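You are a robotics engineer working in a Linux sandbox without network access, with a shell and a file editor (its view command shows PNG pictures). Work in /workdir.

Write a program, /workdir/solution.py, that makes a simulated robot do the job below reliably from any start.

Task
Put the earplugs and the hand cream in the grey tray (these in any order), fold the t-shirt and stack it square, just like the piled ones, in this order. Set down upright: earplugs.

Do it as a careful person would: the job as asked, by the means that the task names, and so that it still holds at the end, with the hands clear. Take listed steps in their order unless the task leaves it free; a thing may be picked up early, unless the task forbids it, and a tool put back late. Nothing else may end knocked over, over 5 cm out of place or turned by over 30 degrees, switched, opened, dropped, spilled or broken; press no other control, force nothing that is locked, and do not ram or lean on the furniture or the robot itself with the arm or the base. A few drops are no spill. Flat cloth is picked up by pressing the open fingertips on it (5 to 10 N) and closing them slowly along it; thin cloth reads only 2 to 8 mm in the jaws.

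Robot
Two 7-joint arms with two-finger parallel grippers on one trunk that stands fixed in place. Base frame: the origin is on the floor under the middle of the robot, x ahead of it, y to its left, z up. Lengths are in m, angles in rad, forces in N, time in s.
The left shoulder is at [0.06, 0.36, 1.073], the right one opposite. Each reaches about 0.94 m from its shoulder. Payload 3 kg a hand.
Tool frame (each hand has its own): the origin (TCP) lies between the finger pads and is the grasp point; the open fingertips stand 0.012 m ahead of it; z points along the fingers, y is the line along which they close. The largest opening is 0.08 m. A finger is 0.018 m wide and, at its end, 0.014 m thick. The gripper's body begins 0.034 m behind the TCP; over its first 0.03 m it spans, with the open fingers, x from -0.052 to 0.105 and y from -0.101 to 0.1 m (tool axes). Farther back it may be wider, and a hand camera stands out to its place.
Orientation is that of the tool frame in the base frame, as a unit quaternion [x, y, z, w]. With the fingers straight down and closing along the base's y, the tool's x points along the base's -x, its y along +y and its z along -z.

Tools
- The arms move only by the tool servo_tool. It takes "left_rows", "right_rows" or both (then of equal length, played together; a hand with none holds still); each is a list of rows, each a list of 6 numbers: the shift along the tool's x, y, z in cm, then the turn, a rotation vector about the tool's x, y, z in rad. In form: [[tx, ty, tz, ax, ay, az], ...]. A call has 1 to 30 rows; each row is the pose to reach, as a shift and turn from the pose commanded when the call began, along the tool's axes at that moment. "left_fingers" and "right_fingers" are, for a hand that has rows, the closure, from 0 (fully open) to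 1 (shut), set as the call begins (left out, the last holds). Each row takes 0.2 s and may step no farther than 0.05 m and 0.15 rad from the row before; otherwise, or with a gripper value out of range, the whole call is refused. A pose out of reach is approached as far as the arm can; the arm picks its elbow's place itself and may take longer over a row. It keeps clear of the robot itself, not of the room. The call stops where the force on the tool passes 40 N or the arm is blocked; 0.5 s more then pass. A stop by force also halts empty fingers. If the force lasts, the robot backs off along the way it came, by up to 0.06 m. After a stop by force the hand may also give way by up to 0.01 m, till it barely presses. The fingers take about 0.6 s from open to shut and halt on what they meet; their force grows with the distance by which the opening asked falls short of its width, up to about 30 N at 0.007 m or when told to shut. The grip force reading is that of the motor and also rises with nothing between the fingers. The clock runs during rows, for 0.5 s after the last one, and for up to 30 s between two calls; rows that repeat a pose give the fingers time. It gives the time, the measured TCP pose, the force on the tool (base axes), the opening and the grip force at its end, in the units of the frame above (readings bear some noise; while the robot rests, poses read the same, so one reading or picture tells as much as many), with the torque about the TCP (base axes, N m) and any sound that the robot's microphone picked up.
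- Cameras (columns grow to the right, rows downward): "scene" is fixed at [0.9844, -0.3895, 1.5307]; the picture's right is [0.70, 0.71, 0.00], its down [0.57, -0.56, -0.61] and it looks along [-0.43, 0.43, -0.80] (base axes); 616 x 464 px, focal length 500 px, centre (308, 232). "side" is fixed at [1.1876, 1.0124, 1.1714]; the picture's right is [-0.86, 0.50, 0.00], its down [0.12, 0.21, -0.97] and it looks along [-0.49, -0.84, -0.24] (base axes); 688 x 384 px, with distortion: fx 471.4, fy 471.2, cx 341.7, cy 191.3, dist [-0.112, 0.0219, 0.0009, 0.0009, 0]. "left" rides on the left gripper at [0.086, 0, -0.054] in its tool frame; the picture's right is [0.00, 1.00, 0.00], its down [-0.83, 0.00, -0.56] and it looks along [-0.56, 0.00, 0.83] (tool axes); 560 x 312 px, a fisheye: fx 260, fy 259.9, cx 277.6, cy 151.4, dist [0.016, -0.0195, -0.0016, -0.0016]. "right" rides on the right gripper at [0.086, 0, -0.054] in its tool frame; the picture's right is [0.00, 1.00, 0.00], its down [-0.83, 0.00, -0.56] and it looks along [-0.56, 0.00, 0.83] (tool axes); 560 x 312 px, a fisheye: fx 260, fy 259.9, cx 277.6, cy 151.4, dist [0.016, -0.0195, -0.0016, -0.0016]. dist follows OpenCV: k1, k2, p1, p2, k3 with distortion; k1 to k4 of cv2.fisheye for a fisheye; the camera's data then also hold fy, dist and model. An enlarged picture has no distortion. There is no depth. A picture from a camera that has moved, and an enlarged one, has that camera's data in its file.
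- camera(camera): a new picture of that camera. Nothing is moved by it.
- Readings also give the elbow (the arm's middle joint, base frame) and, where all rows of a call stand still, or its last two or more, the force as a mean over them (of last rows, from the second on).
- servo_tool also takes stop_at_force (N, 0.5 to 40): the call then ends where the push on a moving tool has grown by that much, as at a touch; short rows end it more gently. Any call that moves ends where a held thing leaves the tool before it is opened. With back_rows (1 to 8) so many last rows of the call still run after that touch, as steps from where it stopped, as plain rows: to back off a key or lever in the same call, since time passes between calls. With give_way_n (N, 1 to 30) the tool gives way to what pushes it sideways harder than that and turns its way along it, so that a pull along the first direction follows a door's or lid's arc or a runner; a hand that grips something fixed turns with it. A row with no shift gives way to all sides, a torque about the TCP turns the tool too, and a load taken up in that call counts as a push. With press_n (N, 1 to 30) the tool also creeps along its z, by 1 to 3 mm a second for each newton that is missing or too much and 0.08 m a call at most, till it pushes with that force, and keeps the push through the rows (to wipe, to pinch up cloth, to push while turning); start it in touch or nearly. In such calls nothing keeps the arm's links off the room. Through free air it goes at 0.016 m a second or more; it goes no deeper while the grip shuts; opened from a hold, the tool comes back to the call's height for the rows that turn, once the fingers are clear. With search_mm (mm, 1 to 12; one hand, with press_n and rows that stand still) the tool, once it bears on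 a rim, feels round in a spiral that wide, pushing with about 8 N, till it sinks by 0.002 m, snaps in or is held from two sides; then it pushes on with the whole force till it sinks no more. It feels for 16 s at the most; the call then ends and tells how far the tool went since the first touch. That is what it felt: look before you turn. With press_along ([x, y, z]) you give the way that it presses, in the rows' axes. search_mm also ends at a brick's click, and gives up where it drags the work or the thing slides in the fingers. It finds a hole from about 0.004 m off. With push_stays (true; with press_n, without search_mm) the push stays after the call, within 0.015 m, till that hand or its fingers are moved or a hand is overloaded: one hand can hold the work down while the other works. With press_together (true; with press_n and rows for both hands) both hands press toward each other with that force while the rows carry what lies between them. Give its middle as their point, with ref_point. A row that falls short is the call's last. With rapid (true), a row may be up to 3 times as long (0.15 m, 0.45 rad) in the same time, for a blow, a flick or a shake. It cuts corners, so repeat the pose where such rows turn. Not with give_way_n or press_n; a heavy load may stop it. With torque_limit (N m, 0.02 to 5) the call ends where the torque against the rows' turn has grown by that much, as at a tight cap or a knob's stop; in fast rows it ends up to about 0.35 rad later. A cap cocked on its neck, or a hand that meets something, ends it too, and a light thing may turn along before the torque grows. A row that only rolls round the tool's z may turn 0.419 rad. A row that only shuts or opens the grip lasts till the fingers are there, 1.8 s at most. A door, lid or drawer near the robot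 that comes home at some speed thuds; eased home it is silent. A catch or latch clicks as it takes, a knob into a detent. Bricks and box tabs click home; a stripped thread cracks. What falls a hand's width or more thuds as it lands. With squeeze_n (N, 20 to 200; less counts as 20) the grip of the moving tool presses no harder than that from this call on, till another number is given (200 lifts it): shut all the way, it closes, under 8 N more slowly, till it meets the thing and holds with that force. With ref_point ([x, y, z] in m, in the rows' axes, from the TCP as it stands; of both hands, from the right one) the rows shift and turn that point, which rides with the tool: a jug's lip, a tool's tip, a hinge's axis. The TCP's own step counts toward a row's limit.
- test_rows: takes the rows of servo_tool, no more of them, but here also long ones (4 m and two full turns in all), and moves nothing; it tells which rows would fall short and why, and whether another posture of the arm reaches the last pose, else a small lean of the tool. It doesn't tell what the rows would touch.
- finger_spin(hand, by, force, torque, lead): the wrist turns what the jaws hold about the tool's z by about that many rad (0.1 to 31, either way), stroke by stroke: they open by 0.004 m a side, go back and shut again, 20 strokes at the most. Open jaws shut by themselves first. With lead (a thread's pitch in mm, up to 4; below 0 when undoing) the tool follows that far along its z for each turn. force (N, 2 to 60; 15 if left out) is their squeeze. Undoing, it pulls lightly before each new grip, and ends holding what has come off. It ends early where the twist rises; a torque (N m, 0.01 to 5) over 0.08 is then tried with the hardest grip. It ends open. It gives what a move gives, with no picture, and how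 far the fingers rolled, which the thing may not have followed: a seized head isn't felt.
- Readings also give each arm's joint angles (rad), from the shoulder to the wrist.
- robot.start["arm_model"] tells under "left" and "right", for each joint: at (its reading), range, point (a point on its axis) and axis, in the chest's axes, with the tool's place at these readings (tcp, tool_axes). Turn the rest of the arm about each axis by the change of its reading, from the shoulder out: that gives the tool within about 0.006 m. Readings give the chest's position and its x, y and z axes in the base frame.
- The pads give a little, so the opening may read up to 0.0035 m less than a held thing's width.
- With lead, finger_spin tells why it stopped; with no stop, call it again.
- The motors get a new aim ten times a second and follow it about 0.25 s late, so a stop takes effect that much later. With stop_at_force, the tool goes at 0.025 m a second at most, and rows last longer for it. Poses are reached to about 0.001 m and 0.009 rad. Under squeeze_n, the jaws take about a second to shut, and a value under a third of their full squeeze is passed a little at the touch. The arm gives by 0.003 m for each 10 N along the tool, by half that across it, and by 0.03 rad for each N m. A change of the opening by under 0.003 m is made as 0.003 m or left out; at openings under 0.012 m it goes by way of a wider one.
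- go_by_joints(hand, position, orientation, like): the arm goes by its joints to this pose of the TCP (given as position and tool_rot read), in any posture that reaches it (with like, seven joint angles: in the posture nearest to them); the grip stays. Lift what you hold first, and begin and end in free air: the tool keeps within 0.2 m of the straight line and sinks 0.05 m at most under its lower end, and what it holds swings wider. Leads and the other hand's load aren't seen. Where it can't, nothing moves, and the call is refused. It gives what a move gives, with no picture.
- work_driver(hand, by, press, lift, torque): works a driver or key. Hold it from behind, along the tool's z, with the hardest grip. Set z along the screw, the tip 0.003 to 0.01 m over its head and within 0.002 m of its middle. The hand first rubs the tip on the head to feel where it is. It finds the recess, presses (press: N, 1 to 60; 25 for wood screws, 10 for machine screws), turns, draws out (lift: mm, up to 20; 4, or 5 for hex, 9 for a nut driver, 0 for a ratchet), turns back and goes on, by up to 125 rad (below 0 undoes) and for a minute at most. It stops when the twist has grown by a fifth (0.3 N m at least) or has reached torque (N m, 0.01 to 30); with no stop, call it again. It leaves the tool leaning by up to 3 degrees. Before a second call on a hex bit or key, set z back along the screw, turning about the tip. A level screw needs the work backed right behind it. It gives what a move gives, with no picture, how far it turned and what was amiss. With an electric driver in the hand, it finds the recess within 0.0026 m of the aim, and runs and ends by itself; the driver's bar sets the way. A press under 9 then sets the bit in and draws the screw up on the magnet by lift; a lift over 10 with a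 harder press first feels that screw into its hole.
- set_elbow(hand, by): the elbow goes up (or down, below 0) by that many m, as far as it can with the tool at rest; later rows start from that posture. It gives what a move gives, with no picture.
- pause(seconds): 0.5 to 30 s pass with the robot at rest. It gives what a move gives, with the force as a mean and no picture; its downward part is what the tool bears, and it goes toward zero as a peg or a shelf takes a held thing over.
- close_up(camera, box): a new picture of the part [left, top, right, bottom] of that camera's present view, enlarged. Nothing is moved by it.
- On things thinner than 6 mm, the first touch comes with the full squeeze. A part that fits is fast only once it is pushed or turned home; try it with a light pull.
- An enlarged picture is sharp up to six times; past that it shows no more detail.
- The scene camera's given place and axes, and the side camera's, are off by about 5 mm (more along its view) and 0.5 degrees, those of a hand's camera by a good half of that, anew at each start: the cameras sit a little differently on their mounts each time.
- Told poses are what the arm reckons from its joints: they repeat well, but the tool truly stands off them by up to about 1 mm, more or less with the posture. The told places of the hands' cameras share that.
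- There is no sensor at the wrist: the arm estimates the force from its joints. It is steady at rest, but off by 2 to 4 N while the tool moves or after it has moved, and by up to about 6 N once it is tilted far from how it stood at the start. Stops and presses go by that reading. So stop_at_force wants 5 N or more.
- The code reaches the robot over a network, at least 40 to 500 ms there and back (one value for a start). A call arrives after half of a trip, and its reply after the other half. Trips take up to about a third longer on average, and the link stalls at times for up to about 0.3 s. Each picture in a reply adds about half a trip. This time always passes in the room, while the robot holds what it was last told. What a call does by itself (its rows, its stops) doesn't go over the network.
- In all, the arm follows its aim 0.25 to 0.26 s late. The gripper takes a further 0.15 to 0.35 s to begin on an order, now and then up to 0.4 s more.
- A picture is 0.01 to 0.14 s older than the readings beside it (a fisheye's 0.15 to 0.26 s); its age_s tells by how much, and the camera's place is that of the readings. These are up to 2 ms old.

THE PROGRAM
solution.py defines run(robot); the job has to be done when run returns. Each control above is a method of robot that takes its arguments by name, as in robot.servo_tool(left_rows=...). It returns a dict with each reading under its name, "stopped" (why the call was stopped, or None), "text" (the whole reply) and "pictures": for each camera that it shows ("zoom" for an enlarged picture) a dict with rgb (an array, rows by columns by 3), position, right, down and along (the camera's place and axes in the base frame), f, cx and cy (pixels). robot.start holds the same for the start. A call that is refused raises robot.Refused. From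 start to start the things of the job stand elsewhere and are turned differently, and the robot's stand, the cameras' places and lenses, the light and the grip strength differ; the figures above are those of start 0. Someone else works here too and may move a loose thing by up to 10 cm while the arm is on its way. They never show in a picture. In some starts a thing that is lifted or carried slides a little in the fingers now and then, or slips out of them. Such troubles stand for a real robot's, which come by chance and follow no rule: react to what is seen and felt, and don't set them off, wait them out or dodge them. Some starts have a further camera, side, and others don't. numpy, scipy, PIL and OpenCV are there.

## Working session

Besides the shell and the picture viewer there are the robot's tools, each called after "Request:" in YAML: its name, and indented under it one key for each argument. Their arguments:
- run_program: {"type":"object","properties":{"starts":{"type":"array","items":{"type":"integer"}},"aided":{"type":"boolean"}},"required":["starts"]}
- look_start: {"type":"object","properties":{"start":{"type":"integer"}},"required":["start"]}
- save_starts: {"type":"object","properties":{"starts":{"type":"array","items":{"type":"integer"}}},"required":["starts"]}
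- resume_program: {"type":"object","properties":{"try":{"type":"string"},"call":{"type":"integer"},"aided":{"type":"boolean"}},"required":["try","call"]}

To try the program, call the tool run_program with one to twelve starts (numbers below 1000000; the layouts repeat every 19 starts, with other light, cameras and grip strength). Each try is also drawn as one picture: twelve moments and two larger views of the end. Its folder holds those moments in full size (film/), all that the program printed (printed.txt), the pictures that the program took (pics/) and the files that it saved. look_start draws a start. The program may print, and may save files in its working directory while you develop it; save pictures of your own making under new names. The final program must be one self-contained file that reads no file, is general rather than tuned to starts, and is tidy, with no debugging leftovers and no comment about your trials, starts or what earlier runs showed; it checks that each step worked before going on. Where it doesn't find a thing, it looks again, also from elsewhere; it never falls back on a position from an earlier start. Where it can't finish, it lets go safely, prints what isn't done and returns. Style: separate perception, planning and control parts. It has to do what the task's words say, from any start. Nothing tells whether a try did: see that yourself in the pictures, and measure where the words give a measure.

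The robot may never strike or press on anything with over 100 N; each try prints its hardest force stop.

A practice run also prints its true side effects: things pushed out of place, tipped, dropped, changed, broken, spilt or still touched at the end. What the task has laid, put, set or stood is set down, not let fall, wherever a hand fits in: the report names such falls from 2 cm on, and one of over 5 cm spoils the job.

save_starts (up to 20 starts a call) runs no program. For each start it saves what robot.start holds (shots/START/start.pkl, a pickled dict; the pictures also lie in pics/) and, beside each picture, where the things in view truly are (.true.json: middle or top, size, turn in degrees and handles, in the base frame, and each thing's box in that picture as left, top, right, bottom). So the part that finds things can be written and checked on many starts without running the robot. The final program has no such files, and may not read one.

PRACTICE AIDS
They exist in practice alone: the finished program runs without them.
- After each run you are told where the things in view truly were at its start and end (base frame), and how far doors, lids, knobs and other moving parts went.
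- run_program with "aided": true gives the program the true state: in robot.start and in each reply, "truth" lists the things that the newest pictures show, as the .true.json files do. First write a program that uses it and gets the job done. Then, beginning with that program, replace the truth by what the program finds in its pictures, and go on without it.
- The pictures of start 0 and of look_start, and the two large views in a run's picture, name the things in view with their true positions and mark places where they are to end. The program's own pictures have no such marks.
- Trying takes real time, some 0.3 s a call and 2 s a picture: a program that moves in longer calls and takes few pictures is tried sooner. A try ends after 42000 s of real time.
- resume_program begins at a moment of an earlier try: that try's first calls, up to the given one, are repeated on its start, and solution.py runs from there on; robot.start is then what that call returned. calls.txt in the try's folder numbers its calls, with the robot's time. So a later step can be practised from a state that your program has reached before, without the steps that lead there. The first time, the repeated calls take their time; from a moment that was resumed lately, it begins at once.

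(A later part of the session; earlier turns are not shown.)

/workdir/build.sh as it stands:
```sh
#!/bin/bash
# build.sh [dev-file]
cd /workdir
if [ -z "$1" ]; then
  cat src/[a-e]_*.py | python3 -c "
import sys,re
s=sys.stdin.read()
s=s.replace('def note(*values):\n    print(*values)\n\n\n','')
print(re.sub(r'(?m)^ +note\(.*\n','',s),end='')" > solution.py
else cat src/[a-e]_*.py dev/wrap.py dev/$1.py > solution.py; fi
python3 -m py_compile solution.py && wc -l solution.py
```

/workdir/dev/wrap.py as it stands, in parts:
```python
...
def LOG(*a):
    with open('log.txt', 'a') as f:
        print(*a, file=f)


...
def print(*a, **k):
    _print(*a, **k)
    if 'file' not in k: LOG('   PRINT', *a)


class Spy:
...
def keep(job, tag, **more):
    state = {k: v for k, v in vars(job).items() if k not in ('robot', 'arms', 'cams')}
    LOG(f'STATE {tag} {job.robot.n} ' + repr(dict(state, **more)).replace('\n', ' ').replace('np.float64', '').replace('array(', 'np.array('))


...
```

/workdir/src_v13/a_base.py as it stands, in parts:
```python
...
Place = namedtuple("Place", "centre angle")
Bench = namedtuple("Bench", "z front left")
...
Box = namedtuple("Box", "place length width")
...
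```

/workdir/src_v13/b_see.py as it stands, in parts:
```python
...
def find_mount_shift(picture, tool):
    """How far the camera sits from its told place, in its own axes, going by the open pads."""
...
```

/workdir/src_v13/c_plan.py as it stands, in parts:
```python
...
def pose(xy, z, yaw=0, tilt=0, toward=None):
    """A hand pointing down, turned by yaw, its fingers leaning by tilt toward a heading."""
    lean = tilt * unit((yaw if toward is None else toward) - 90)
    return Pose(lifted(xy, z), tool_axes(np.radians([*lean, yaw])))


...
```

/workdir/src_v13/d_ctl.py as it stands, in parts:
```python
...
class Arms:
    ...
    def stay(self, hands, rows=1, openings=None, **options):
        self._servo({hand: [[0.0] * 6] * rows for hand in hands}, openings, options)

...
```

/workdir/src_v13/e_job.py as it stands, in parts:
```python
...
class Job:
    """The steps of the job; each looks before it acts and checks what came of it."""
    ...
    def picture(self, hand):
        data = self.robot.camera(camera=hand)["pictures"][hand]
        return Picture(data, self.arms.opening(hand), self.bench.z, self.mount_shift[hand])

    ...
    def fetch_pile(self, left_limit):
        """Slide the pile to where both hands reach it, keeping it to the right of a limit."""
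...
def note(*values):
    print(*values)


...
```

```bash
cd /workdir; for f in runs/098_*/log.txt runs/082_*/log.txt runs/080_*/log.txt; do echo -n "$(grep -c 'approach<drag<fetch' $f) "; done; echo; for f in runs/098_*/log.txt runs/082_*/log.txt runs/080_*/log.txt; do n=$(grep -c 'approach<drag<fetch' $f); if [ $n -ge 2 ]; then echo $f; grep -E 'fetch_pile' $f | grep -v STATE | sed -E 's/ w=[0-9]+//' | cut -c1-150; fi; done | head -50; grep -n -A16 'def variations' src/b_see.py; grep -n -A10 'def best_fit' src/b_see.py
```

```text
2 2 2 2 2 2 2 2 2 2 2 2 2 2 2 2 2 2 2 1 2 2 2 2 2 2 1 2 2 2 2 2 1 1 3 2 
runs/098_start217/log.txt
[130] search<see_pile<fetch_pile 12 t=277.8 | r 0.638,-0.680,1.159 F1,-2,-1 o79.8 g0 q-0.1,0.4,-0.5,1.4,0.2,1.4,-0.6
[132] search<see_pile<fetch_pile right t=None
[133] approach<drag<fetch_pile 9 t=283.5 | r 0.685,-0.689,0.798 F1,-0,-0 o20.5 g0 q-0.5,0.8,0.0,1.5,-0.0,0.8,-0.9
[134] touch_down<drag<fetch_pile 3 t=284.9 | r 0.685,-0.689,0.790 F1,0,1 o20.5 g0 q-0.5,0.9,0.0,1.5,-0.0,0.8,-0.9
[135] touch_down<drag<fetch_pile 3 t=286.2 | r 0.685,-0.689,0.789 F-0,0,4 o20.5 g0 q-0.5,0.9,0.0,1.5,-0.0,0.8,-0.9
[136] drag<fetch_pile<stack_shirt 26 t=292.2 | r 0.591,-0.330,0.788 F0,-7,8 o20.9 g2 q0.2,0.5,-0.2,2.3,0.2,0.4,0.6
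[137] rise<drag<fetch_pile 2 t=293.4 | r 0.590,-0.328,0.864 F1,-0,-2 o20.5 g0 q0.3,0.3,-0.2,2.3,0.1,0.6,0.6
[138] search<see_pile<fetch_pile 7 t=295.5 | r 0.500,-0.430,1.160 F1,1,-0 o79.4 g0 q0.2,-0.4,-0.3,2.2,-0.1,1.3,-0.1
[139] search<see_pile<fetch_pile right t=None
[140] approach<drag<fetch_pile 9 t=298.6 | r 0.601,-0.468,0.800 F0,-0,1 o20.1 g0 q0.1,0.5,-0.3,2.2,0.3,0.5,-0.4
[141] touch_down<drag<fetch_pile 3 t=300.0 | r 0.601,-0.467,0.795 F-0,-0,1 o20.1 g0 q0.1,0.5,-0.3,2.2,0.3,0.5,-0.4
[142] touch_down<drag<fetch_pile 3 t=301.4 | r 0.601,-0.467,0.792 F-0,-1,1 o20.1 g0 q0.1,0.5,-0.3,2.2,0.3,0.5,-0.4
[143] touch_down<drag<fetch_pile 3 t=302.7 | r 0.602,-0.467,0.790 F0,-1,3 o20.1 g0 q0.1,0.5,-0.3,2.2,0.3,0.5,-0.4
[144] touch_down<drag<fetch_pile 3 t=304.1 | r 0.601,-0.467,0.789 F-0,-1,5 o20.1 g0 q0.1,0.5,-0.3,2.2,0.3,0.5,-0.4
[145] drag<fetch_pile<stack_shirt 3 t=305.4 | r 0.588,-0.450,0.788 F4,-5,8 o19.8 g0 q0.1,0.5,-0.3,2.2,0.3,0.4,-0.4
[146] rise<drag<fetch_pile 2 t=306.7 | r 0.587,-0.448,0.864 F1,-0,-1 o20.1 g0 q0.2,0.3,-0.4,2.3,0.2,0.6,-0.3
[147] search<see_pile<fetch_pile 7 t=308.9 | r 0.501,-0.431,1.161 F3,-0,-1 o79.4 g0 q0.2,-0.4,-0.3,2.2,-0.1,1.3,-0.0
[148] search<see_pile<fetch_pile right t=None
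runs/098_start218/log.txt
[113] search<see_pile<fetch_pile 12 t=235.3 | r 0.639,-0.679,1.160 F0,1,-0 o80.0 g0 q-0.1,0.4,-0.5,1.4,0.2,1.4,-0.6
[114] search<see_pile<fetch_pile right t=None
[115] approach<drag<fetch_pile 9 t=238.3 | r 0.693,-0.723,0.797 F0,0,1 o20.0 g0 q-0.3,0.9,-0.3,1.4,0.3,0.9,-1.2
[116] touch_down<drag<fetch_pile 3 t=239.6 | r 0.694,-0.723,0.791 F-0,1,3 o20.0 g0 q-0.3,1.0,-0.3,1.4,0.3,0.9,-1.2
[117] touch_down<drag<fetch_pile 3 t=240.9 | r 0.694,-0.724,0.790 F-1,1,5 o19.8 g0 q-0.3,1.0,-0.3,1.4,0.3,0.9,-1.2
[118] drag<fetch_pile<stack_shirt 25 t=246.6 | r 0.594,-0.330,0.788 F0,-4,9 o19.6 g0 q0.5,0.5,-0.4,2.2,0.5,0.5,0.3
[119] rise<drag<fetch_pile 2 t=247.7 | r 0.593,-0.328,0.863 F1,0,-1 o20.0 g0 q0.6,0.3,-0.5,2.3,0.3,0.6,0.5
[120] search<see_pile<fetch_pile 7 t=249.9 | r 0.500,-0.431,1.160 F0,0,-1 o79.6 g0 q0.6,-0.5,-0.6,2.2,-0.3,1.3,0.1
[122] search<see_pile<fetch_pile right t=None
[123] approach<drag<fetch_pile 9 t=255.3 | r 0.642,-0.447,0.799 F1,2,0 o20.5 g0 q-0.2,0.6,0.0,2.1,-0.0,0.5,-0.2
[124] touch_down<drag<fetch_pile 3 t=256.6 | r 0.642,-0.447,0.792 F1,2,0 o20.5 g0 q-0.2,0.6,0.0,2.1,-0.0,0.5,-0.2
[125] touch_down<drag<fetch_pile 3 t=257.9 | r 0.642,-0.447,0.789 F-0,2,3 o20.2 g0 q-0.2,0.6,0.0,2.1,-0.0,0.5,-0.1
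[126] touch_down<drag<fetch_pile 3 t=259.2 | r 0.642,-0.447,0.789 F-1,2,6 o20.5 g0 q-0.2,0.6,0.0,2.1,-0.0,0.5,-0.1
[127] drag<fetch_pile<stack_shirt 2 t=260.4 | r 0.636,-0.433,0.789 F2,-5,7 o20.0 g0 q-0.1,0.6,0.0,2.1,-0.0,0.5,-0.1
[128] rise<drag<fetch_pile 2 t=261.5 | r 0.635,-0.430,0.864 F1,2,-2 o20.5 g0 q-0.1,0.4,0.0,2.1,-0.0,0.6,-0.1
[129] search<see_pile<fetch_pile 7 t=263.6 | r 0.501,-0.429,1.160 F2,-0,-2 o79.8 g0 q-0.1,-0.4,-0.0,2.2,-0.0,1.3,-0.1
[130] search<see_pile<fetch_pile right t=None
runs/098_start227/log.txt
[115] search<see_pile<fetch_pile 12 t=211.8 | r 0.604,-0.679,1.161 F-0,1,0 o80.0 g0 q0.0,0.3,-0.7,1.5,0.2,1.4,-0.6
[117] search<see_pile<fetch_pile right t=None
[118] approach<drag<fetch_pile 9 t=216.1 | r 0.631,-0.705,0.798 F-1,-0,-0 o20.0 g0 q-0.6,0.7,0.0,1.7,-0.0,0.7,-1.1
[119] touch_down<drag<fetch_pile 3 t=217.2 | r 0.630,-0.705,0.791 F-1,-1,1 o20.0 g0 q-0.6,0.8,0.0,1.7,-0.0,0.7,-1.1
[120] touch_down<drag<fetch_pile 3 t=218.4 | r 0.631,-0.705,0.789 F-2,-0,4 o20.0 g0 q-0.6,0.8,0.0,1.7,-0.0,0.7,-1.1
[121] drag<fetch_pile<stack_shirt 22 t=223.4 | r 0.593,-0.330,0.788 F-0,-3,10 o19.1 g0 q0.2,0.5,-0.1,2.3,0.2,0.4,0.5
[122] rise<drag<fetch_pile 2 t=224.3 | r 0.592,-0.328,0.863 F0,-1,-2 o20.0 g0 q0.2,0.3,-0.2,2.3,0.1,0.6,0.5
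[123] search<see_pile<fetch_pile 7 t=226.3 | r 0.500,-0.430,1.162 F1,1,-0 o80.0 g0 q0.2,-0.4,-0.3,2.2,-0.1,1.3,-0.1
[124] search<see_pile<fetch_pile right t=None
[125] approach<drag<fetch_pile 9 t=228.8 | r 0.594,-0.477,0.800 F1,0,1 o20.2 g0 q0.0,0.5,-0.2,2.2,0.3,0.5,-0.4
[126] touch_down<drag<fetch_pile 3 t=229.9 | r 0.594,-0.477,0.796 F1,0,0 o20.2 g0 q0.0,0.5,-0.2,2.2,0.3,0.5,-0.4
[127] touch_down<drag<fetch_pile 3 t=231.1 | r 0.594,-0.476,0.790 F0,-0,3 o20.2 g0 q0.0,0.5,-0.2,2.2,0.3,0.4,-0.4
266:def variations(box, shift):
267-    centre, angle = box.place
268-    changes = [(0, 0), (0, 20), (0, -20)] + [(shift * unit(way), 0) for way in (0, 90, 180, 270)]
269-    return [box._replace(place=Place(centre + move, angle + turn)) for move, turn in changes]
270-
271-
272-def cloth_ends(blue):
273-    """Where cloth gives way to something else along a profile."""
274-    return [i for i in np.flatnonzero((blue[:-1] > 0) & (blue[1:] <= 0))
275-            if (blue[max(i - 8, 0):i] > 0).all() and not (blue[i + 1:i + 8] > 0).any()]
276-
277-
278-def wall_ends(light):
279-    """Where a dark wall gives way to the table along a profile."""
280-    step = np.nan_to_num((light[5:] - light[:-5]) * (light[:-5] < 0.8 * light[5:]) * (light[5:] > 0.55))
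281-    return [np.argmax(step) + 2] if step.max() > 0.1 else []
282-
254:def best_fit(picture, guesses, kind, foot, top):
255-    """The best of the fits from several guesses, or None if none is good."""
256-    best, best_share = None, 0.55
257-    for guess in guesses:
258-        box, share = fit_box(picture, guess, kind, foot, top)
259-        if share > best_share:
260-            best, best_share = box, share
261-        if share > 0.8:
262-            break
263-    return best
264-
```

```bash
cd /workdir; cat > dev/r_fetch.py <<'E'
def dev(robot):
    job = Job(Spy(robot))
    job.bench = Bench(0.7403, 0.536, 0.498)
    job.pile = Box(Place(np.array([0.782, -0.708]), -0.3), 0.33, 0.27); job.pile_home = job.pile.place
    LOG([k for k in robot.start], robot.start.get('text'))
    job.arms.stay(['right'], 3)
    LOG([k for k in job.arms.reading], job.arms.reading['text'])
    job.mount_shift['right'] = find_mount_shift(job.picture('right'), job.arms.pose('right'))
    keep(job, 'x')
    inner = Job.see_pile; count = []
    def see_pile(job, e):
        out = inner(job, e); note('pile', out, job.pile_height); count.append(1)
        if len(count) > 3: raise KeyError
        return out
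    Job.see_pile = see_pile
    job.fetch_pile(-0.23)
E
./build.sh r_fetch
```

```text
1516 solution.py
```

Request:
resume_program:
  try: "099_start272"
  call: 114
  aided: true

```text
start 272: the program ran to its end; ended at 263 s after 24 calls; force stops 0; side effects: tee pile was pushed out of place; picture: runs/100_start272/film.png
truly, at the start (base frame, m): earplugs middle [0.629, -0.076, 0.763], turned 23.0 degrees; grey tray top [0.709, 0.187, 0.744], turned -104.0 degrees; hand cream middle [0.687, 0.001, 0.755], turned 177.0 degrees; work t-shirt middle [0.79, -0.291, 0.757], its own corners (two of the hem, then the upper outer ends) [[0.758, -0.438, 0.742], [0.78, -0.432, 0.741], [0.596, -0.231, 0.741], [0.687, -0.324, 0.746]], the middle of its top edge [0.854, -0.038, 0.746], 32% lying open; grey tray middle [0.709, 0.187, 0.752], turned -104.0 degrees
truly, at the end (base frame, m): earplugs middle [0.745, 0.43, 0.767], turned 38.0 degrees; grey tray top [0.704, 0.431, 0.744], turned -90.0 degrees; hand cream middle [0.683, 0.425, 0.759], turned 162.0 degrees; work t-shirt middle [0.722, 0.037, 0.747], its own corners (two of the hem, then the upper outer ends) [[0.571, -0.205, 0.742], [0.579, 0.226, 0.75], [0.72, 0.335, 0.741], [0.714, -0.198, 0.747]], the middle of its top edge [0.535, 0.038, 0.741], 50% lying open; folded work t-shirt middle [0.653, -0.499, 0.769], turned -161.0 degrees; grey tray middle [0.704, 0.431, 0.752], turned -90.0 degrees; folded work t-shirt middle [0.644, -0.504, 0.749], turned -164.0 degrees
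KeyError
```

```bash
cd /workdir; grep -v 'T hem' runs/100_start272/log.txt | sed -E 's/ w=[0-9]+//' | cut -c1-700
```

```text
['stopped', 'text', 'time_s', 'left_position', 'left_tool_rot', 'left_ft_force', 'left_wrist_torque', 'left_opening', 'left_grip_force', 'left_joint angles', 'left_elbow', 'right_position', 'right_tool_rot', 'right_ft_force', 'right_wrist_torque', 'right_opening', 'right_grip_force', 'right_joint angles', 'right_elbow', 'chest position', 'chest axes', 'truth', 'pictures', 'arm_model'] time_s: 228.8
left_position: [0.5608, 0.2148, 1.1009]
left_tool_rot: [0.0, 1.0, 0.0, 0.001]
left_ft_force: [0.7, -1.2, 0.9]
left_wrist_torque: [0.25, -0.03, 0.18]
left_opening: 0.08
left_grip_force: 0.1
left_joint angles: [0.176, -0.101, 0.103, 2.108, 0.01, 1.133, 0.276]
left_elbow: [0.1079, 0.343, 1.3961]
right_position: [0.6399, -0.6785, 1.161]
right_tool_rot: [0.002, 1.0, -0.001, -0.001]
right_ft_force: [0.9, -0.4, 1.7]
right_wrist_torque: [-0.23, -0.09, 0.02]
right_opening: 0.0797
right_grip_force: 0.0
right_joint angles: [-0.489, 0.335, -0.016, 1.388, 0.002, 1.421, -0.501]
right_elbow: [0.2201, -0.4459, 1.344]
chest position: [0.0002, -0.0001, 1.073]
chest axes: [[1.0, 0.0, -0.0001], [0.0, 1.0, 0.0], [0.0001, 0.0, 1.0]]
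[1] dev<<module><_run_code 3 t=230.0 | r 0.640,-0.678,1.161 F1,-0,2 o79.7 g0 q-0.5,0.3,-0.0,1.4,0.0,1.4,-0.5
['stopped', 'text', 'time_s', 'left_position', 'left_tool_rot', 'left_ft_force', 'left_mean force', 'left_wrist_torque', 'left_opening', 'left_grip_force', 'left_joint angles', 'left_elbow', 'right_position', 'right_tool_rot', 'right_ft_force', 'right_mean force', 'right_wrist_torque', 'right_opening', 'right_grip_force', 'right_joint angles', 'right_elbow', "right joints allow a turn about the tool's z of", 'chest position', 'chest axes', 'truth', 'pictures'] time_s: 230.0
left_position: [0.5608, 0.2147, 1.1009]
left_tool_rot: [0.0, 1.0, 0.0, 0.001]
left_ft_force: [0.5, -1.3, 0.9]
left_mean force: [0.55, -1.25, 0.95]
left_wrist_torque: [0.26, -0.06, 0.15]
left_opening: 0.08
left_grip_force: 0.0
left_joint angles: [0.176, -0.101, 0.103, 2.108, 0.01, 1.133, 0.276]
left_elbow: [0.1079, 0.343, 1.3961]
right_position: [0.6399, -0.6785, 1.1605]
right_tool_rot: [0.002, 1.0, -0.001, -0.002]
right_ft_force: [0.8, -0.3, 1.7]
right_mean force: [0.81, -0.34, 1.72]
right_wrist_torque: [-0.24, -0.1, 0.03]
right_opening: 0.0797
right_grip_force: 0.1
right_joint angles: [-0.489, 0.335, -0.016, 1.388, 0.002, 1.421, -0.501]
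right_elbow: [0.2199, -0.4469, 1.3439]
right joints allow a turn about the tool's z of: [2.618, -3.142]
chest position: [0.0001, -0.0001, 1.073]
chest axes: [[1.0, 0.0, 0.0], [0.0, 1.0, 0.0], [0.0, 0.0, 1.0]]
[2] dev<<module><_run_code right t=None
      T folded work t-shirt 0.806,-0.713,0.769 -90.0
      T folded work t-shirt 0.812,-0.722,0.749 -93.0
STATE x 2 {'bench': Bench(z=0.7403, front=0.536, left=0.498), 'mount_shift': {'left': np.array([0., 0., 0.]), 'right': np.array([-0.00382888, -0.00013142,  0.00260207])}, 'pile': Box(place=Place(centre=np.array([ 0.782, -0.708]), angle=-0.3), length=0.33, width=0.27), 'pile_home': Place(centre=np.array([ 0.782, -0.708]), angle=-0.3), 'tray': None, 'tray_home': None, 'pile_height': 0.035}
[3] search<see_pile<see_pile 1 t=231.0 | r 0.640,-0.680,1.161 F-2,-2,3 o79.7 g0 q-0.5,0.3,-0.0,1.4,0.0,1.4,-0.5
[4] search<see_pile<see_pile right t=None
      T folded work t-shirt 0.806,-0.713,0.769 -90.0
      T folded work t-shirt 0.812,-0.722,0.749 -93.0
   # pile Place(centre=array([ 0.783, -0.714]), angle=np.float64(-0.6467912312210873)) 0.035
[5] approach<drag<fetch_pile 9 t=233.6 | r 0.673,-0.713,0.797 F-2,-1,3 o19.8 g0 q-0.5,0.8,0.0,1.5,-0.0,0.8,-1.0
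[6] touch_down<drag<fetch_pile 3 t=234.8 | r 0.672,-0.714,0.795 F-1,0,3 o19.8 g0 q-0.5,0.9,0.0,1.5,-0.0,0.8,-1.0
[7] touch_down<drag<fetch_pile 3 t=236.0 | r 0.673,-0.714,0.793 F-1,1,4 o19.8 g0 q-0.5,0.9,0.0,1.5,-0.0,0.8,-1.0
[8] drag<fetch_pile<dev 24 t=241.4 | r 0.590,-0.330,0.788 F2,-7,9 o20.5 g2 q0.2,0.5,-0.1,2.3,0.1,0.4,0.5
[9] rise<drag<fetch_pile 2 t=242.3 | r 0.589,-0.328,0.865 F-0,-1,1 o19.8 g0 q0.3,0.3,-0.2,2.3,0.1,0.6,0.6
[10] search<see_pile<see_pile 7 t=244.3 | r 0.499,-0.430,1.161 F-2,-0,1 o79.7 g0 q0.2,-0.4,-0.3,2.2,-0.1,1.3,-0.1
[11] search<see_pile<see_pile right t=None
      T folded work t-shirt 0.653,-0.499,0.769 -161.0
      T folded work t-shirt 0.644,-0.504,0.749 -164.0
   # pile Place(centre=array([ 0.634, -0.487]), angle=np.float64(-72.9397135118347)) 0.0407
[12] approach<drag<fetch_pile 9 t=247.0 | r 0.636,-0.488,0.803 F1,-0,3 o19.8 g0 q0.1,0.6,-0.3,2.1,0.3,0.6,-0.4
[13] touch_down<drag<fetch_pile 3 t=248.2 | r 0.636,-0.488,0.801 F0,-1,5 o19.8 g0 q0.1,0.6,-0.3,2.1,0.3,0.5,-0.4
[14] drag<fetch_pile<dev 4 t=249.5 | r 0.631,-0.430,0.794 F0,-0,4 o19.8 g0 q0.1,0.6,-0.2,2.1,0.3,0.5,-0.3
[15] rise<drag<fetch_pile 2 t=250.5 | r 0.632,-0.430,0.874 F-1,0,1 o19.8 g0 q0.2,0.4,-0.3,2.1,0.2,0.7,-0.2
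[16] search<see_pile<see_pile 7 t=252.5 | r 0.501,-0.430,1.161 F1,-1,1 o80.0 g0 q0.2,-0.4,-0.3,2.2,-0.1,1.3,-0.1
[17] search<see_pile<see_pile right t=None
      T folded work t-shirt 0.653,-0.499,0.769 -161.0
      T folded work t-shirt 0.644,-0.504,0.749 -164.0
   # pile Place(centre=array([ 0.633, -0.488]), angle=np.float64(-74.10678924838336)) 0.0488
[18] approach<drag<fetch_pile 10 t=255.4 | r 0.665,-0.511,0.811 F-0,1,2 o19.5 g0 q0.1,0.6,-0.3,1.9,0.3,0.6,-0.4
[19] touch_down<drag<fetch_pile 3 t=256.6 | r 0.665,-0.511,0.808 F0,-1,3 o19.5 g0 q0.1,0.6,-0.3,1.9,0.3,0.6,-0.4
[20] touch_down<drag<fetch_pile 3 t=257.7 | r 0.665,-0.511,0.806 F-0,-1,4 o19.5 g0 q0.1,0.6,-0.3,1.9,0.3,0.6,-0.4
[21] drag<fetch_pile<dev 5 t=259.3 | r 0.665,-0.451,0.798 F-0,-1,2 o19.5 g0 q0.1,0.6,-0.3,2.0,0.3,0.6,-0.4
[22] rise<drag<fetch_pile 2 t=260.5 | r 0.665,-0.451,0.878 F0,-2,2 o19.5 g0 q0.2,0.5,-0.3,2.0,0.2,0.7,-0.3
[23] search<see_pile<see_pile 7 t=262.5 | r 0.500,-0.430,1.160 F-0,-0,2 o79.4 g0 q0.2,-0.4,-0.3,2.2,-0.1,1.3,-0.1
[24] search<see_pile<see_pile right t=None
      T folded work t-shirt 0.653,-0.499,0.769 -161.0
      T folded work t-shirt 0.644,-0.504,0.749 -164.0
   # pile Place(centre=array([ 0.634, -0.49 ]), angle=np.float64(-74.58491605961176)) 0.054
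Traceback (most recent call last):
  File "solution.py", line 1477, in run
    dev(robot)
    ~~~^^^^^^^
  File "solution.py", line 1516, in dev
    job.fetch_pile(-0.23)
    ~~~~~~~~~~~~~~^^^^^^^
  File "solution.py", line 1128, in fetch_pile
    place = self.see_pile(place)
  File "solution.py", line 1513, in see_pile
    if len(count) > 3: raise KeyError
                       ^^^^^^^^^^^^^^
KeyError
```

```bash
cd /workdir; cat > /tmp/td.py <<'E'
import glob,re,numpy as np,collections
D=collections.defaultdict(list)
for f in sorted(glob.glob('runs/098_*/log.txt')+glob.glob('runs/08[02]_*/log.txt')+glob.glob('runs/07[01]_*/log.txt')):
    L=[l for l in open(f) if l.startswith('[') or l.startswith('STATE')]; ph='start'; 
    for i,l in enumerate(L):
        if l.startswith('STATE'): ph=l.split()[1]; continue
        m=re.match(r'\[\d+\] approach<(pinch|drag|smooth)',l)
        if not m: continue
        j=i+1
        while j<len(L) and 'touch_down' in L[j]: j+=1
        if j==i+1: continue
        g=lambda l:{h:(float(z),float(F)) for h,z,F in re.findall(r'\| ([lr]) [-\d.]+,[-\d.]+,([\d.]+) F[-\d]+,[-\d]+,([-\d]+)',l)}
        a,p,e=g(l),g(L[j-2]),g(L[j-1])
        for h in a: D[(m[1],ph,h)].append((a[h][1],e[h][1],e[h][1]-a[h][1],j-i-1,1000*(a[h][0]-e[h][0]),1000*(p[h][0]-e[h][0]),1000*(e[h][0]-0.74)))
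for k,v in D.items():
    v=np.array(v); print(k,len(v)); print('    '+' | '.join(n+' '+'/'.join('%.0f'%x for x in np.percentile(v[:,i],[0,10,50,90,100])) for i,n in enumerate(('F0','F1','dF','calls','sunk','last','z'))))
E
python3 /tmp/td.py; grep -n -A14 '    def pinch' src/e_job.py
```

```text
('pinch', 'clear_tray_away', 'r') 36
    F0 -2/0/1/2/3 | F1 5/5/6/7/8 | dF 3/3/5/8/8 | calls 1/1/1/2/3 | sunk 2/2/3/4/4 | last 0/0/2/4/4 | z 16/17/17/18/18
('pinch', 'clear_tray_away', 'l') 36
    F0 -1/-0/0/2/2 | F1 5/5/6/7/8 | dF 3/4/6/8/8 | calls 1/1/1/1/2 | sunk 0/1/2/3/4 | last 0/1/2/3/4 | z 15/15/16/16/17
('pinch', 'spread', 'l') 39
    F0 -1/0/1/2/3 | F1 5/6/7/8/10 | dF 3/5/7/8/11 | calls 1/1/1/1/2 | sunk 0/1/2/2/3 | last 0/1/2/2/3 | z 14/15/15/15/16
('pinch', 'spread', 'r') 36
    F0 -3/-1/1/2/4 | F1 5/6/7/8/9 | dF 3/4/6/9/11 | calls 1/1/1/1/2 | sunk 0/1/2/3/3 | last 0/1/2/3/3 | z 14/14/15/15/15
('pinch', 'turn_over', 'l') 37
    F0 -1/-1/0/2/2 | F1 7/8/9/10/12 | dF 5/7/9/10/12 | calls 1/1/1/2/2 | sunk 1/1/2/3/3 | last 0/0/2/3/3 | z 14/14/14/15/15
('pinch', 'turn_over', 'r') 54
    F0 -2/-1/1/2/3 | F1 7/7/9/10/12 | dF 5/6/8/10/13 | calls 1/1/1/1/2 | sunk 0/1/2/3/4 | last 0/1/2/3/3 | z 14/14/15/15/15
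('drag', 'turn_over', 'l') 36
    F0 -1/-1/0/2/3 | F1 4/4/5/6/7 | dF 1/3/4/6/7 | calls 2/2/2/3/4 | sunk 2/4/6/8/9 | last 0/0/1/2/2 | z 18/18/19/22/23
('drag', 'turn_over', 'r') 36
    F0 -2/-1/0/2/3 | F1 4/4/5/6/7 | dF 1/3/5/6/8 | calls 2/2/2/3/4 | sunk 3/5/6/8/9 | last 0/0/1/2/3 | z 18/18/19/21/23
('drag', 'see_half', 'r') 69
    F0 -3/-1/1/2/3 | F1 4/4/5/6/6 | dF 1/2/4/6/8 | calls 1/2/2/4/6 | sunk 3/8/9/11/17 | last 0/1/1/3/9 | z 48/48/49/50/56
('pinch', 'fetch_pile', 'l') 38
    F0 -2/-1/0/2/4 | F1 7/7/8/9/10 | dF 4/6/7/9/11 | calls 1/1/1/2/2 | sunk 2/3/4/5/7 | last 0/0/3/5/7 | z 17/18/18/19/21
('pinch', 'fetch_pile', 'r') 47
    F0 -2/-0/1/2/2 | F1 7/7/8/9/11 | dF 5/6/7/9/11 | calls 1/1/1/2/2 | sunk 3/3/4/5/6 | last 0/0/3/5/5 | z 18/18/19/19/20
('smooth', 'lies_square', 'r') 72
    F0 -2/-1/0/2/3 | F1 6/6/7/8/8 | dF 4/4/6/8/10 | calls 2/3/3/5/5 | sunk 12/14/18/20/20 | last 0/1/2/3/8 | z 61/62/64/68/70
278:    def pinch(self, targets, deeper, least=HOLDS_CLOTH, opening=0.04, wider=0, **options):
279-        """Pinch the cloth. A hand with too few layers tries again, deeper or wider; tells how often."""
280-        if any(target.point[0] < self.bench.front + 0.01 for target in targets.values()):
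281-            raise Trouble("the cloth hangs over the table's edge")
282-        for repeats, enough in enumerate((least, least, least, 0.7 * least, HOLDS_CLOTH)):
283-            self.arms.pinch(targets, opening, **options)
284-            targets = {hand: shifted(target, np.append(deeper[hand], 0))
285-                       for hand, target in targets.items() if self.arms.opening(hand) < max(enough, HOLDS_CLOTH)}
286-            if not targets:
287-                return repeats
288-            opening = min(opening + wider, 0.07)
289-            self.arms.release(list(targets), opening, (0, 0, 0.04))
290-        raise Trouble("the cloth could not be pinched")
291-
292-    def lane(self):
```

```bash
cd /workdir; cat runs/081_start227/printed.txt; for r in 083 084 085 086 087; do echo == $r; grep -v ' T ' runs/${r}_start227/log.txt | grep -v STATE | sed -E 's/ w=[0-9]+//; s/ q[-0-9.,]+//' | cut -c1-190 | head -12; done
```

```text
An attempt to move the earplugs failed: it is no longer where it was.
== 083
== 084
== 085
== 086
== 087grep: runs/083_start227/log.txt: No such file or directory
grep: runs/084_start227/log.txt: No such file or directory
grep: runs/085_start227/log.txt: No such file or directory
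grep: runs/086_start227/log.txt: No such file or directory
grep: runs/087_start227/log.txt: No such file or directory
```

```bash
cd /workdir; for r in 083 084 085 086 087; do echo == $r; ls runs/${r}_start227; head -c 600 runs/${r}_start227/printed.txt; tail -3 runs/${r}_start227/calls.txt; done; cat runs/087_start227/solution.py | tail -5
```

```text
== 083
calls.txt
film
film.png
printed.txt
solution.py
None | time_s: 265.9
left_position: [0.8679, 0.174, 0.7595]
left_tool_rot: [0.99, -0.002, 0.14, 0.0]
left_ft_force: [-1.9, 0.2, 8.2]
left_wrist_torque: [-0.09, 0.01, -0.13]
left_opening: 0.0085
left_grip_force: 13.2
left_joint angles: [0.141, 1.285, 0.169, 0.895, -0.321, 0.71, -2.759]
left_elbow: [0.381, 0.3001, 1.084]
right_position: [0.5952, -0.0671, 0.881]
right_tool_rot: [0.0, 0.985, 0.001, 0.173]
right_ft_force: [0.5, 0.0, 2.4]
right_wrist_torque: [-0.14, 0.12, -0.22]
right_opening: 0.0798
right_grip_force: 0.0
right_joint angles: [0.597, 0.382, -0.11, 2.192, -0.447, 0.288, 0.913]
right_e144 261.7 s servo_tool
145 262.9 s servo_tool
146 265.9 s servo_tool
== 084
calls.txt
film
film.png
printed.txt
solution.py
stopped in row 8 (left hand): the force on the tool changed by as much as was asked; the commanded pose now lies on the row's line, as far along as the tool got | time_s: 35.7
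left_position: [0.7491, 0.1825, 0.7662]
left_tool_rot: [0.762, 0.648, -0.001, 0.002]
left_ft_force: [-2.4, 0.8, 0.7]
left_wrist_torque: [-0.04, -0.2, 0.19]
left_opening: 0.0515
left_grip_force: 22.4
left_joint angles: [0.093, 0.934, 0.194, 1.468, -0.223, 0.759, -1.358]
left_elbow: [0.359, 0.3161, 1.196]
right_position: [0.6198, -0.5812, 1.2003]
right_tool_rot: [0.0, 1.0, 0.0, 0.0]
right_ft_force: [-0.5, 0.2, 2.2]
right_w24 29.4 s servo_tool
25 33.4 s servo_tool
26 35.7 s servo_tool
== 085
calls.txt
film
film.png
printed.txt
solution.py
None | time_s: 74.5
left_position: [0.7149, 0.2331, 0.7617]
left_tool_rot: [0.074, 0.997, 0.0, 0.0]
left_ft_force: [0.6, 0.4, 0.0]
left_mean force: [0.19, 0.22, 0.1]
left_wrist_torque: [0.1, 0.06, 0.13]
left_opening: 0.003
left_grip_force: 22.0
left_joint angles: [0.164, 0.813, 0.03, 1.698, -0.038, 0.63, 0.066]
left_elbow: [0.3421, 0.3109, 1.23]
right_position: [0.6197, -0.5809, 1.2004]
right_tool_rot: [0.0, 1.0, 0.0, 0.0]
right_ft_force: [-0.2, -1.0, 0.1]
right_mean force: [-0.19, -1.08, 0.04]
right_wrist_torque: [-0.03, 0.09, -0.22]
right_opening: 0.08
right_grip_force: 0.1
right_joint angle55 71.2 s servo_tool
56 73.3 s servo_tool
57 74.5 s servo_tool
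== 086
calls.txt
film
film.png
printed.txt
solution.py
None | time_s: 189.3
left_position: [0.6882, 0.1658, 0.7553]
left_tool_rot: [0.679, 0.734, 0.003, 0.004]
left_ft_force: [-1.4, -0.8, 9.0]
left_wrist_torque: [0.18, -0.22, 0.09]
left_opening: 0.0039
left_grip_force: 22.4
left_joint angles: [0.105, 0.819, 0.204, 1.738, -0.267, 0.604, -1.026]
left_elbow: [0.343, 0.3131, 1.23]
right_position: [0.7173, -0.1904, 0.7546]
right_tool_rot: [0.738, -0.675, 0.004, -0.002]
right_ft_force: [0.6, 0.0, 9.1]
right_wrist_torque: [-0.11, 0.16, -0.18]
right_opening: 0.0046
right_grip_force: 21.8
right_joint angles: [0.166, 0.859, 0.096, 1.641, -0.131, 0.641, -1.3101 185.8 s servo_tool
102 186.9 s servo_tool
103 189.3 s servo_tool
== 087
calls.txt
film
film.png
printed.txt
solution.py
stopped in row 3 (right hand): the force on the tool passed its limit at 40 N (the readings are from after the stop); the commanded pose is now the measured one | time_s: 235.6
left_position: [0.5622, 0.2137, 1.1013]
left_tool_rot: [-0.004, 1.0, 0.0, -0.003]
left_ft_force: [-0.9, 0.2, -0.7]
left_mean force: [-0.79, -0.07, -0.7]
left_wrist_torque: [-0.08, 0.08, 0.09]
left_opening: 0.0796
left_grip_force: 0.0
left_joint angles: [0.3, -0.093, -0.016, 2.096, 0.0, 1.141, 0.291]
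left_elbow: [0.1111, 0.3459, 1.395]
right_position: [0.6314, -0.7047, 0.7893]
right_tool_rot: [-0.266, 0.964, 0.0, 0.001]
126 233.2 s servo_tool
127 234.3 s servo_tool
128 235.6 s servo_tool
def run(robot):
    print(robot.start.get("stopped"), "|", robot.start["text"][:900])
```

```bash
cd /workdir; cat build.sh; wc -l src/*; cat src/d_ctl.py
```

```text
#!/bin/bash
# build.sh [dev-file]
cd /workdir
if [ -z "$1" ]; then
  cat src/[a-e]_*.py | python3 -c "
import sys,re
s=sys.stdin.read()
s=s.replace('def note(*values):\n    print(*values)\n\n\n','')
print(re.sub(r'(?m)^ +note\(.*\n','',s),end='')" > solution.py
else cat src/[a-e]_*.py dev/wrap.py dev/$1.py > solution.py; fi
python3 -m py_compile solution.py && wc -l solution.py
   93 src/a_base.py
  422 src/b_see.py
  221 src/c_plan.py
  142 src/d_ctl.py
  531 src/e_job.py
 1409 total
# ------------------------------------------------------------------------------------- control

class Arms:
    """Moves the two hands and keeps the latest readings."""

    def __init__(self, robot):
        self.robot, self.reading = robot, robot.start

    def pose(self, hand):
        return Pose(np.array(self.reading[hand + "_position"], float),
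                    Rotation.from_quat(self.reading[hand + "_tool_rot"]).as_matrix())

    def opening(self, hand):
        return self.reading[hand + "_opening"]

    def load(self, hand):
        return self.reading[hand + "_ft_force"][2]

    def _servo(self, rows, openings, options):
        call = {hand + "_rows": hand_rows for hand, hand_rows in rows.items()}
        call.update({hand + "_fingers": float(np.clip(1 - opening / FULL_OPENING, 0, 1))
                     for hand, opening in (openings or {}).items() if hand in rows})
        try:
            self.reading = self.robot.servo_tool(**call, **options)
        except self.robot.Refused as refusal:
            raise Trouble(f"a move was refused: {refusal}") from refusal
        return self.reading["stopped"]

    def move(self, *legs, openings=None, step=0.048, **options):
        """Follow the legs. Tells whether a touch that was felt for ended the move."""
        tracks = plan_tracks({hand: self.pose(hand) for hand in HANDS}, legs, step)
        for first in range(0, len(next(iter(tracks.values()))) - 1, 30):
            rows = {}
            for hand, track in tracks.items():
                base = track[first]
                rows[hand] = [[*(100 * (target.point - base.point) @ base.axes).tolist(),
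                               *turn_between(base, target).as_rotvec().tolist()]
                              for target in track[first + 1:first + 31]]
            rapid = any(distance(a.point, b.point) > 0.0495 or turn_between(a, b).magnitude() > 0.148
                        for track in tracks.values() for a, b in zip(track[first:first + 30], track[first + 1:]))
            stopped = self._servo(rows, openings, dict(options, rapid=True) if rapid else options)
            if stopped and "stop_at_force" in options:
                return True
            if stopped:
                raise Trouble(f"a move was stopped: {stopped}")
        for hand, track in tracks.items():
            if distance(self.pose(hand).point, track[-1].point) > 0.03:
                raise Trouble(f"the {hand} hand did not get where it should")
        return False

    def gets_to(self, hand, *poses):
        """Try a move that the other arm may be in the way of; the arms keep clear of each other."""
        with suppress(Trouble):
            self.move(*({hand: target} for target in poses))
        return distance(self.pose(hand).point, poses[-1].point) < 0.004

    def unwind(self, hand):
        """Bring the elbow back above the arm if it has swung aside. The hand must be in free air."""
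        if abs(self.reading[hand + "_joint angles"][2]) > 0.45:
            try:
                self.reading = self.robot.go_by_joints(hand=hand, position=self.reading[hand + "_position"],
                                                       orientation=self.reading[hand + "_tool_rot"], like=EASY_JOINTS)
            except self.robot.Refused:
                self.reading = self.robot.set_elbow(hand=hand, by=0.3)

    def stay(self, hands, rows=1, openings=None, **options):
        self._servo({hand: [[0.0] * 6] * rows for hand in hands}, openings, options)

    def set_fingers(self, hands, opening, **options):
        self.stay(hands, openings={hand: opening for hand in hands}, **options)

    def approach(self, targets, gaps, opening):
        """Come down on the targets from above, through these heights over them."""
        self.move(*({hand: raised(target, gap) for hand, target in targets.items()} for gap in gaps),
                  openings=dict.fromkeys(targets, opening))

    def rise(self, hands, by):
        self.move({hand: raised(self.pose(hand), by) for hand in hands})

    def lower(self, hand, z, slack=0.008):
        """Go straight down to a height or a touch. Tells whether the hand came that near to the height."""
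        for force in (5, 9):
            here = self.pose(hand)
            self.move({hand: raised(here, z - here.point[2])}, step=0.005, stop_at_force=force)
            if self.pose(hand).point[2] < z + slack:
                return True
        return False

    def release(self, hands, opening, away=(0, 0, 0.08)):
        self.set_fingers(hands, opening)
        self.move({hand: shifted(self.pose(hand), away) for hand in hands})

    def touch_down(self, hands, force):
        """Creep down until each hand presses on what lies under it."""
        for _ in range(8):
            self.stay(hands, 3, press_n=force)
            if min(self.load(hand) for hand in hands) > force - 2.5:
                return
        raise Trouble("nothing was felt under the fingers")

    def pinch(self, targets, opening=0.04, thickness=0.004, force=7, lift=0):
        """Press the open fingertips on cloth at the targets and close them along it.

        The jaws settle on the cloth's true thickness only once they are lifted off the table.
        """
        contacts = {hand: fingertips_at(target, thickness) for hand, target in targets.items()}
        self.approach(contacts, (0.05, 0.016, 0.005, 0), opening)
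        self.touch_down(list(targets), force)
        self.set_fingers(list(targets), 0, press_n=force, squeeze_n=200)
        if lift:
            self.move(Swing(3, "even", {hand: raised(self.pose(hand), lift) for hand in targets}))

    def drag(self, contacts, *legs, opening=0.02, step=0.048):
        """Press on a thing, about at the contacts, and slide it. Tells how much higher it was felt."""
        self.approach(contacts, (0.07, 0.025, 0.01), opening)
        self.touch_down(list(contacts), 6)
        higher = {hand: self.pose(hand).point[2] - contact.point[2] for hand, contact in contacts.items()}
        self.move(*({hand: raised(leg[hand], higher[hand]) for hand in leg} for leg in legs), step=step, press_n=10)
        self.rise(list(contacts), 0.08)
        return max(higher.values())

    def smooth(self, hand, place, z):
        """Hold cloth down at a place with one finger while the other, a little higher, strokes away from it."""
        start = pose(spot(place, 0.019, 0), z + FINGERTIP, place.angle - 90, 5, place.angle)
        openings, step = np.linspace(0.02, FULL_OPENING, 6, retstep=True)
        self.approach({hand: start}, (0.08, 0.03, 0.01), openings[0])
        self.touch_down([hand], 8)
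        self.set_fingers([hand], openings[1], press_n=8)
        for opening in openings[2:]:
            target = shifted(self.pose(hand), start.axes[:, 1] * step / 2)
            self.move({hand: target}, openings={hand: opening}, press_n=8)
        self.rise([hand], 0.09)

    def push(self, hand, places, z):
        """Push a thing along the table with the open fingers, their tips just above the height z."""
        places = [places[0]._replace(centre=spot(places[0], back, 0)) for back in (-0.04, -0.022, -0.008)] + places
        poses = [fingertips_at(pose(place.centre, z, place.angle, 4), 0.005) for place in places]
        self.approach({hand: poses[0]}, (0.1, 0.025, 0.008, 0), FULL_OPENING)
        self.move(*({hand: target} for target in poses[1:]), stop_at_force=20)
        here = self.pose(hand)
        back = shifted(here, np.append(0.035 * here.axes[:2, 0], 0.005))
        self.move({hand: back}, {hand: raised(back, 0.1)})
```

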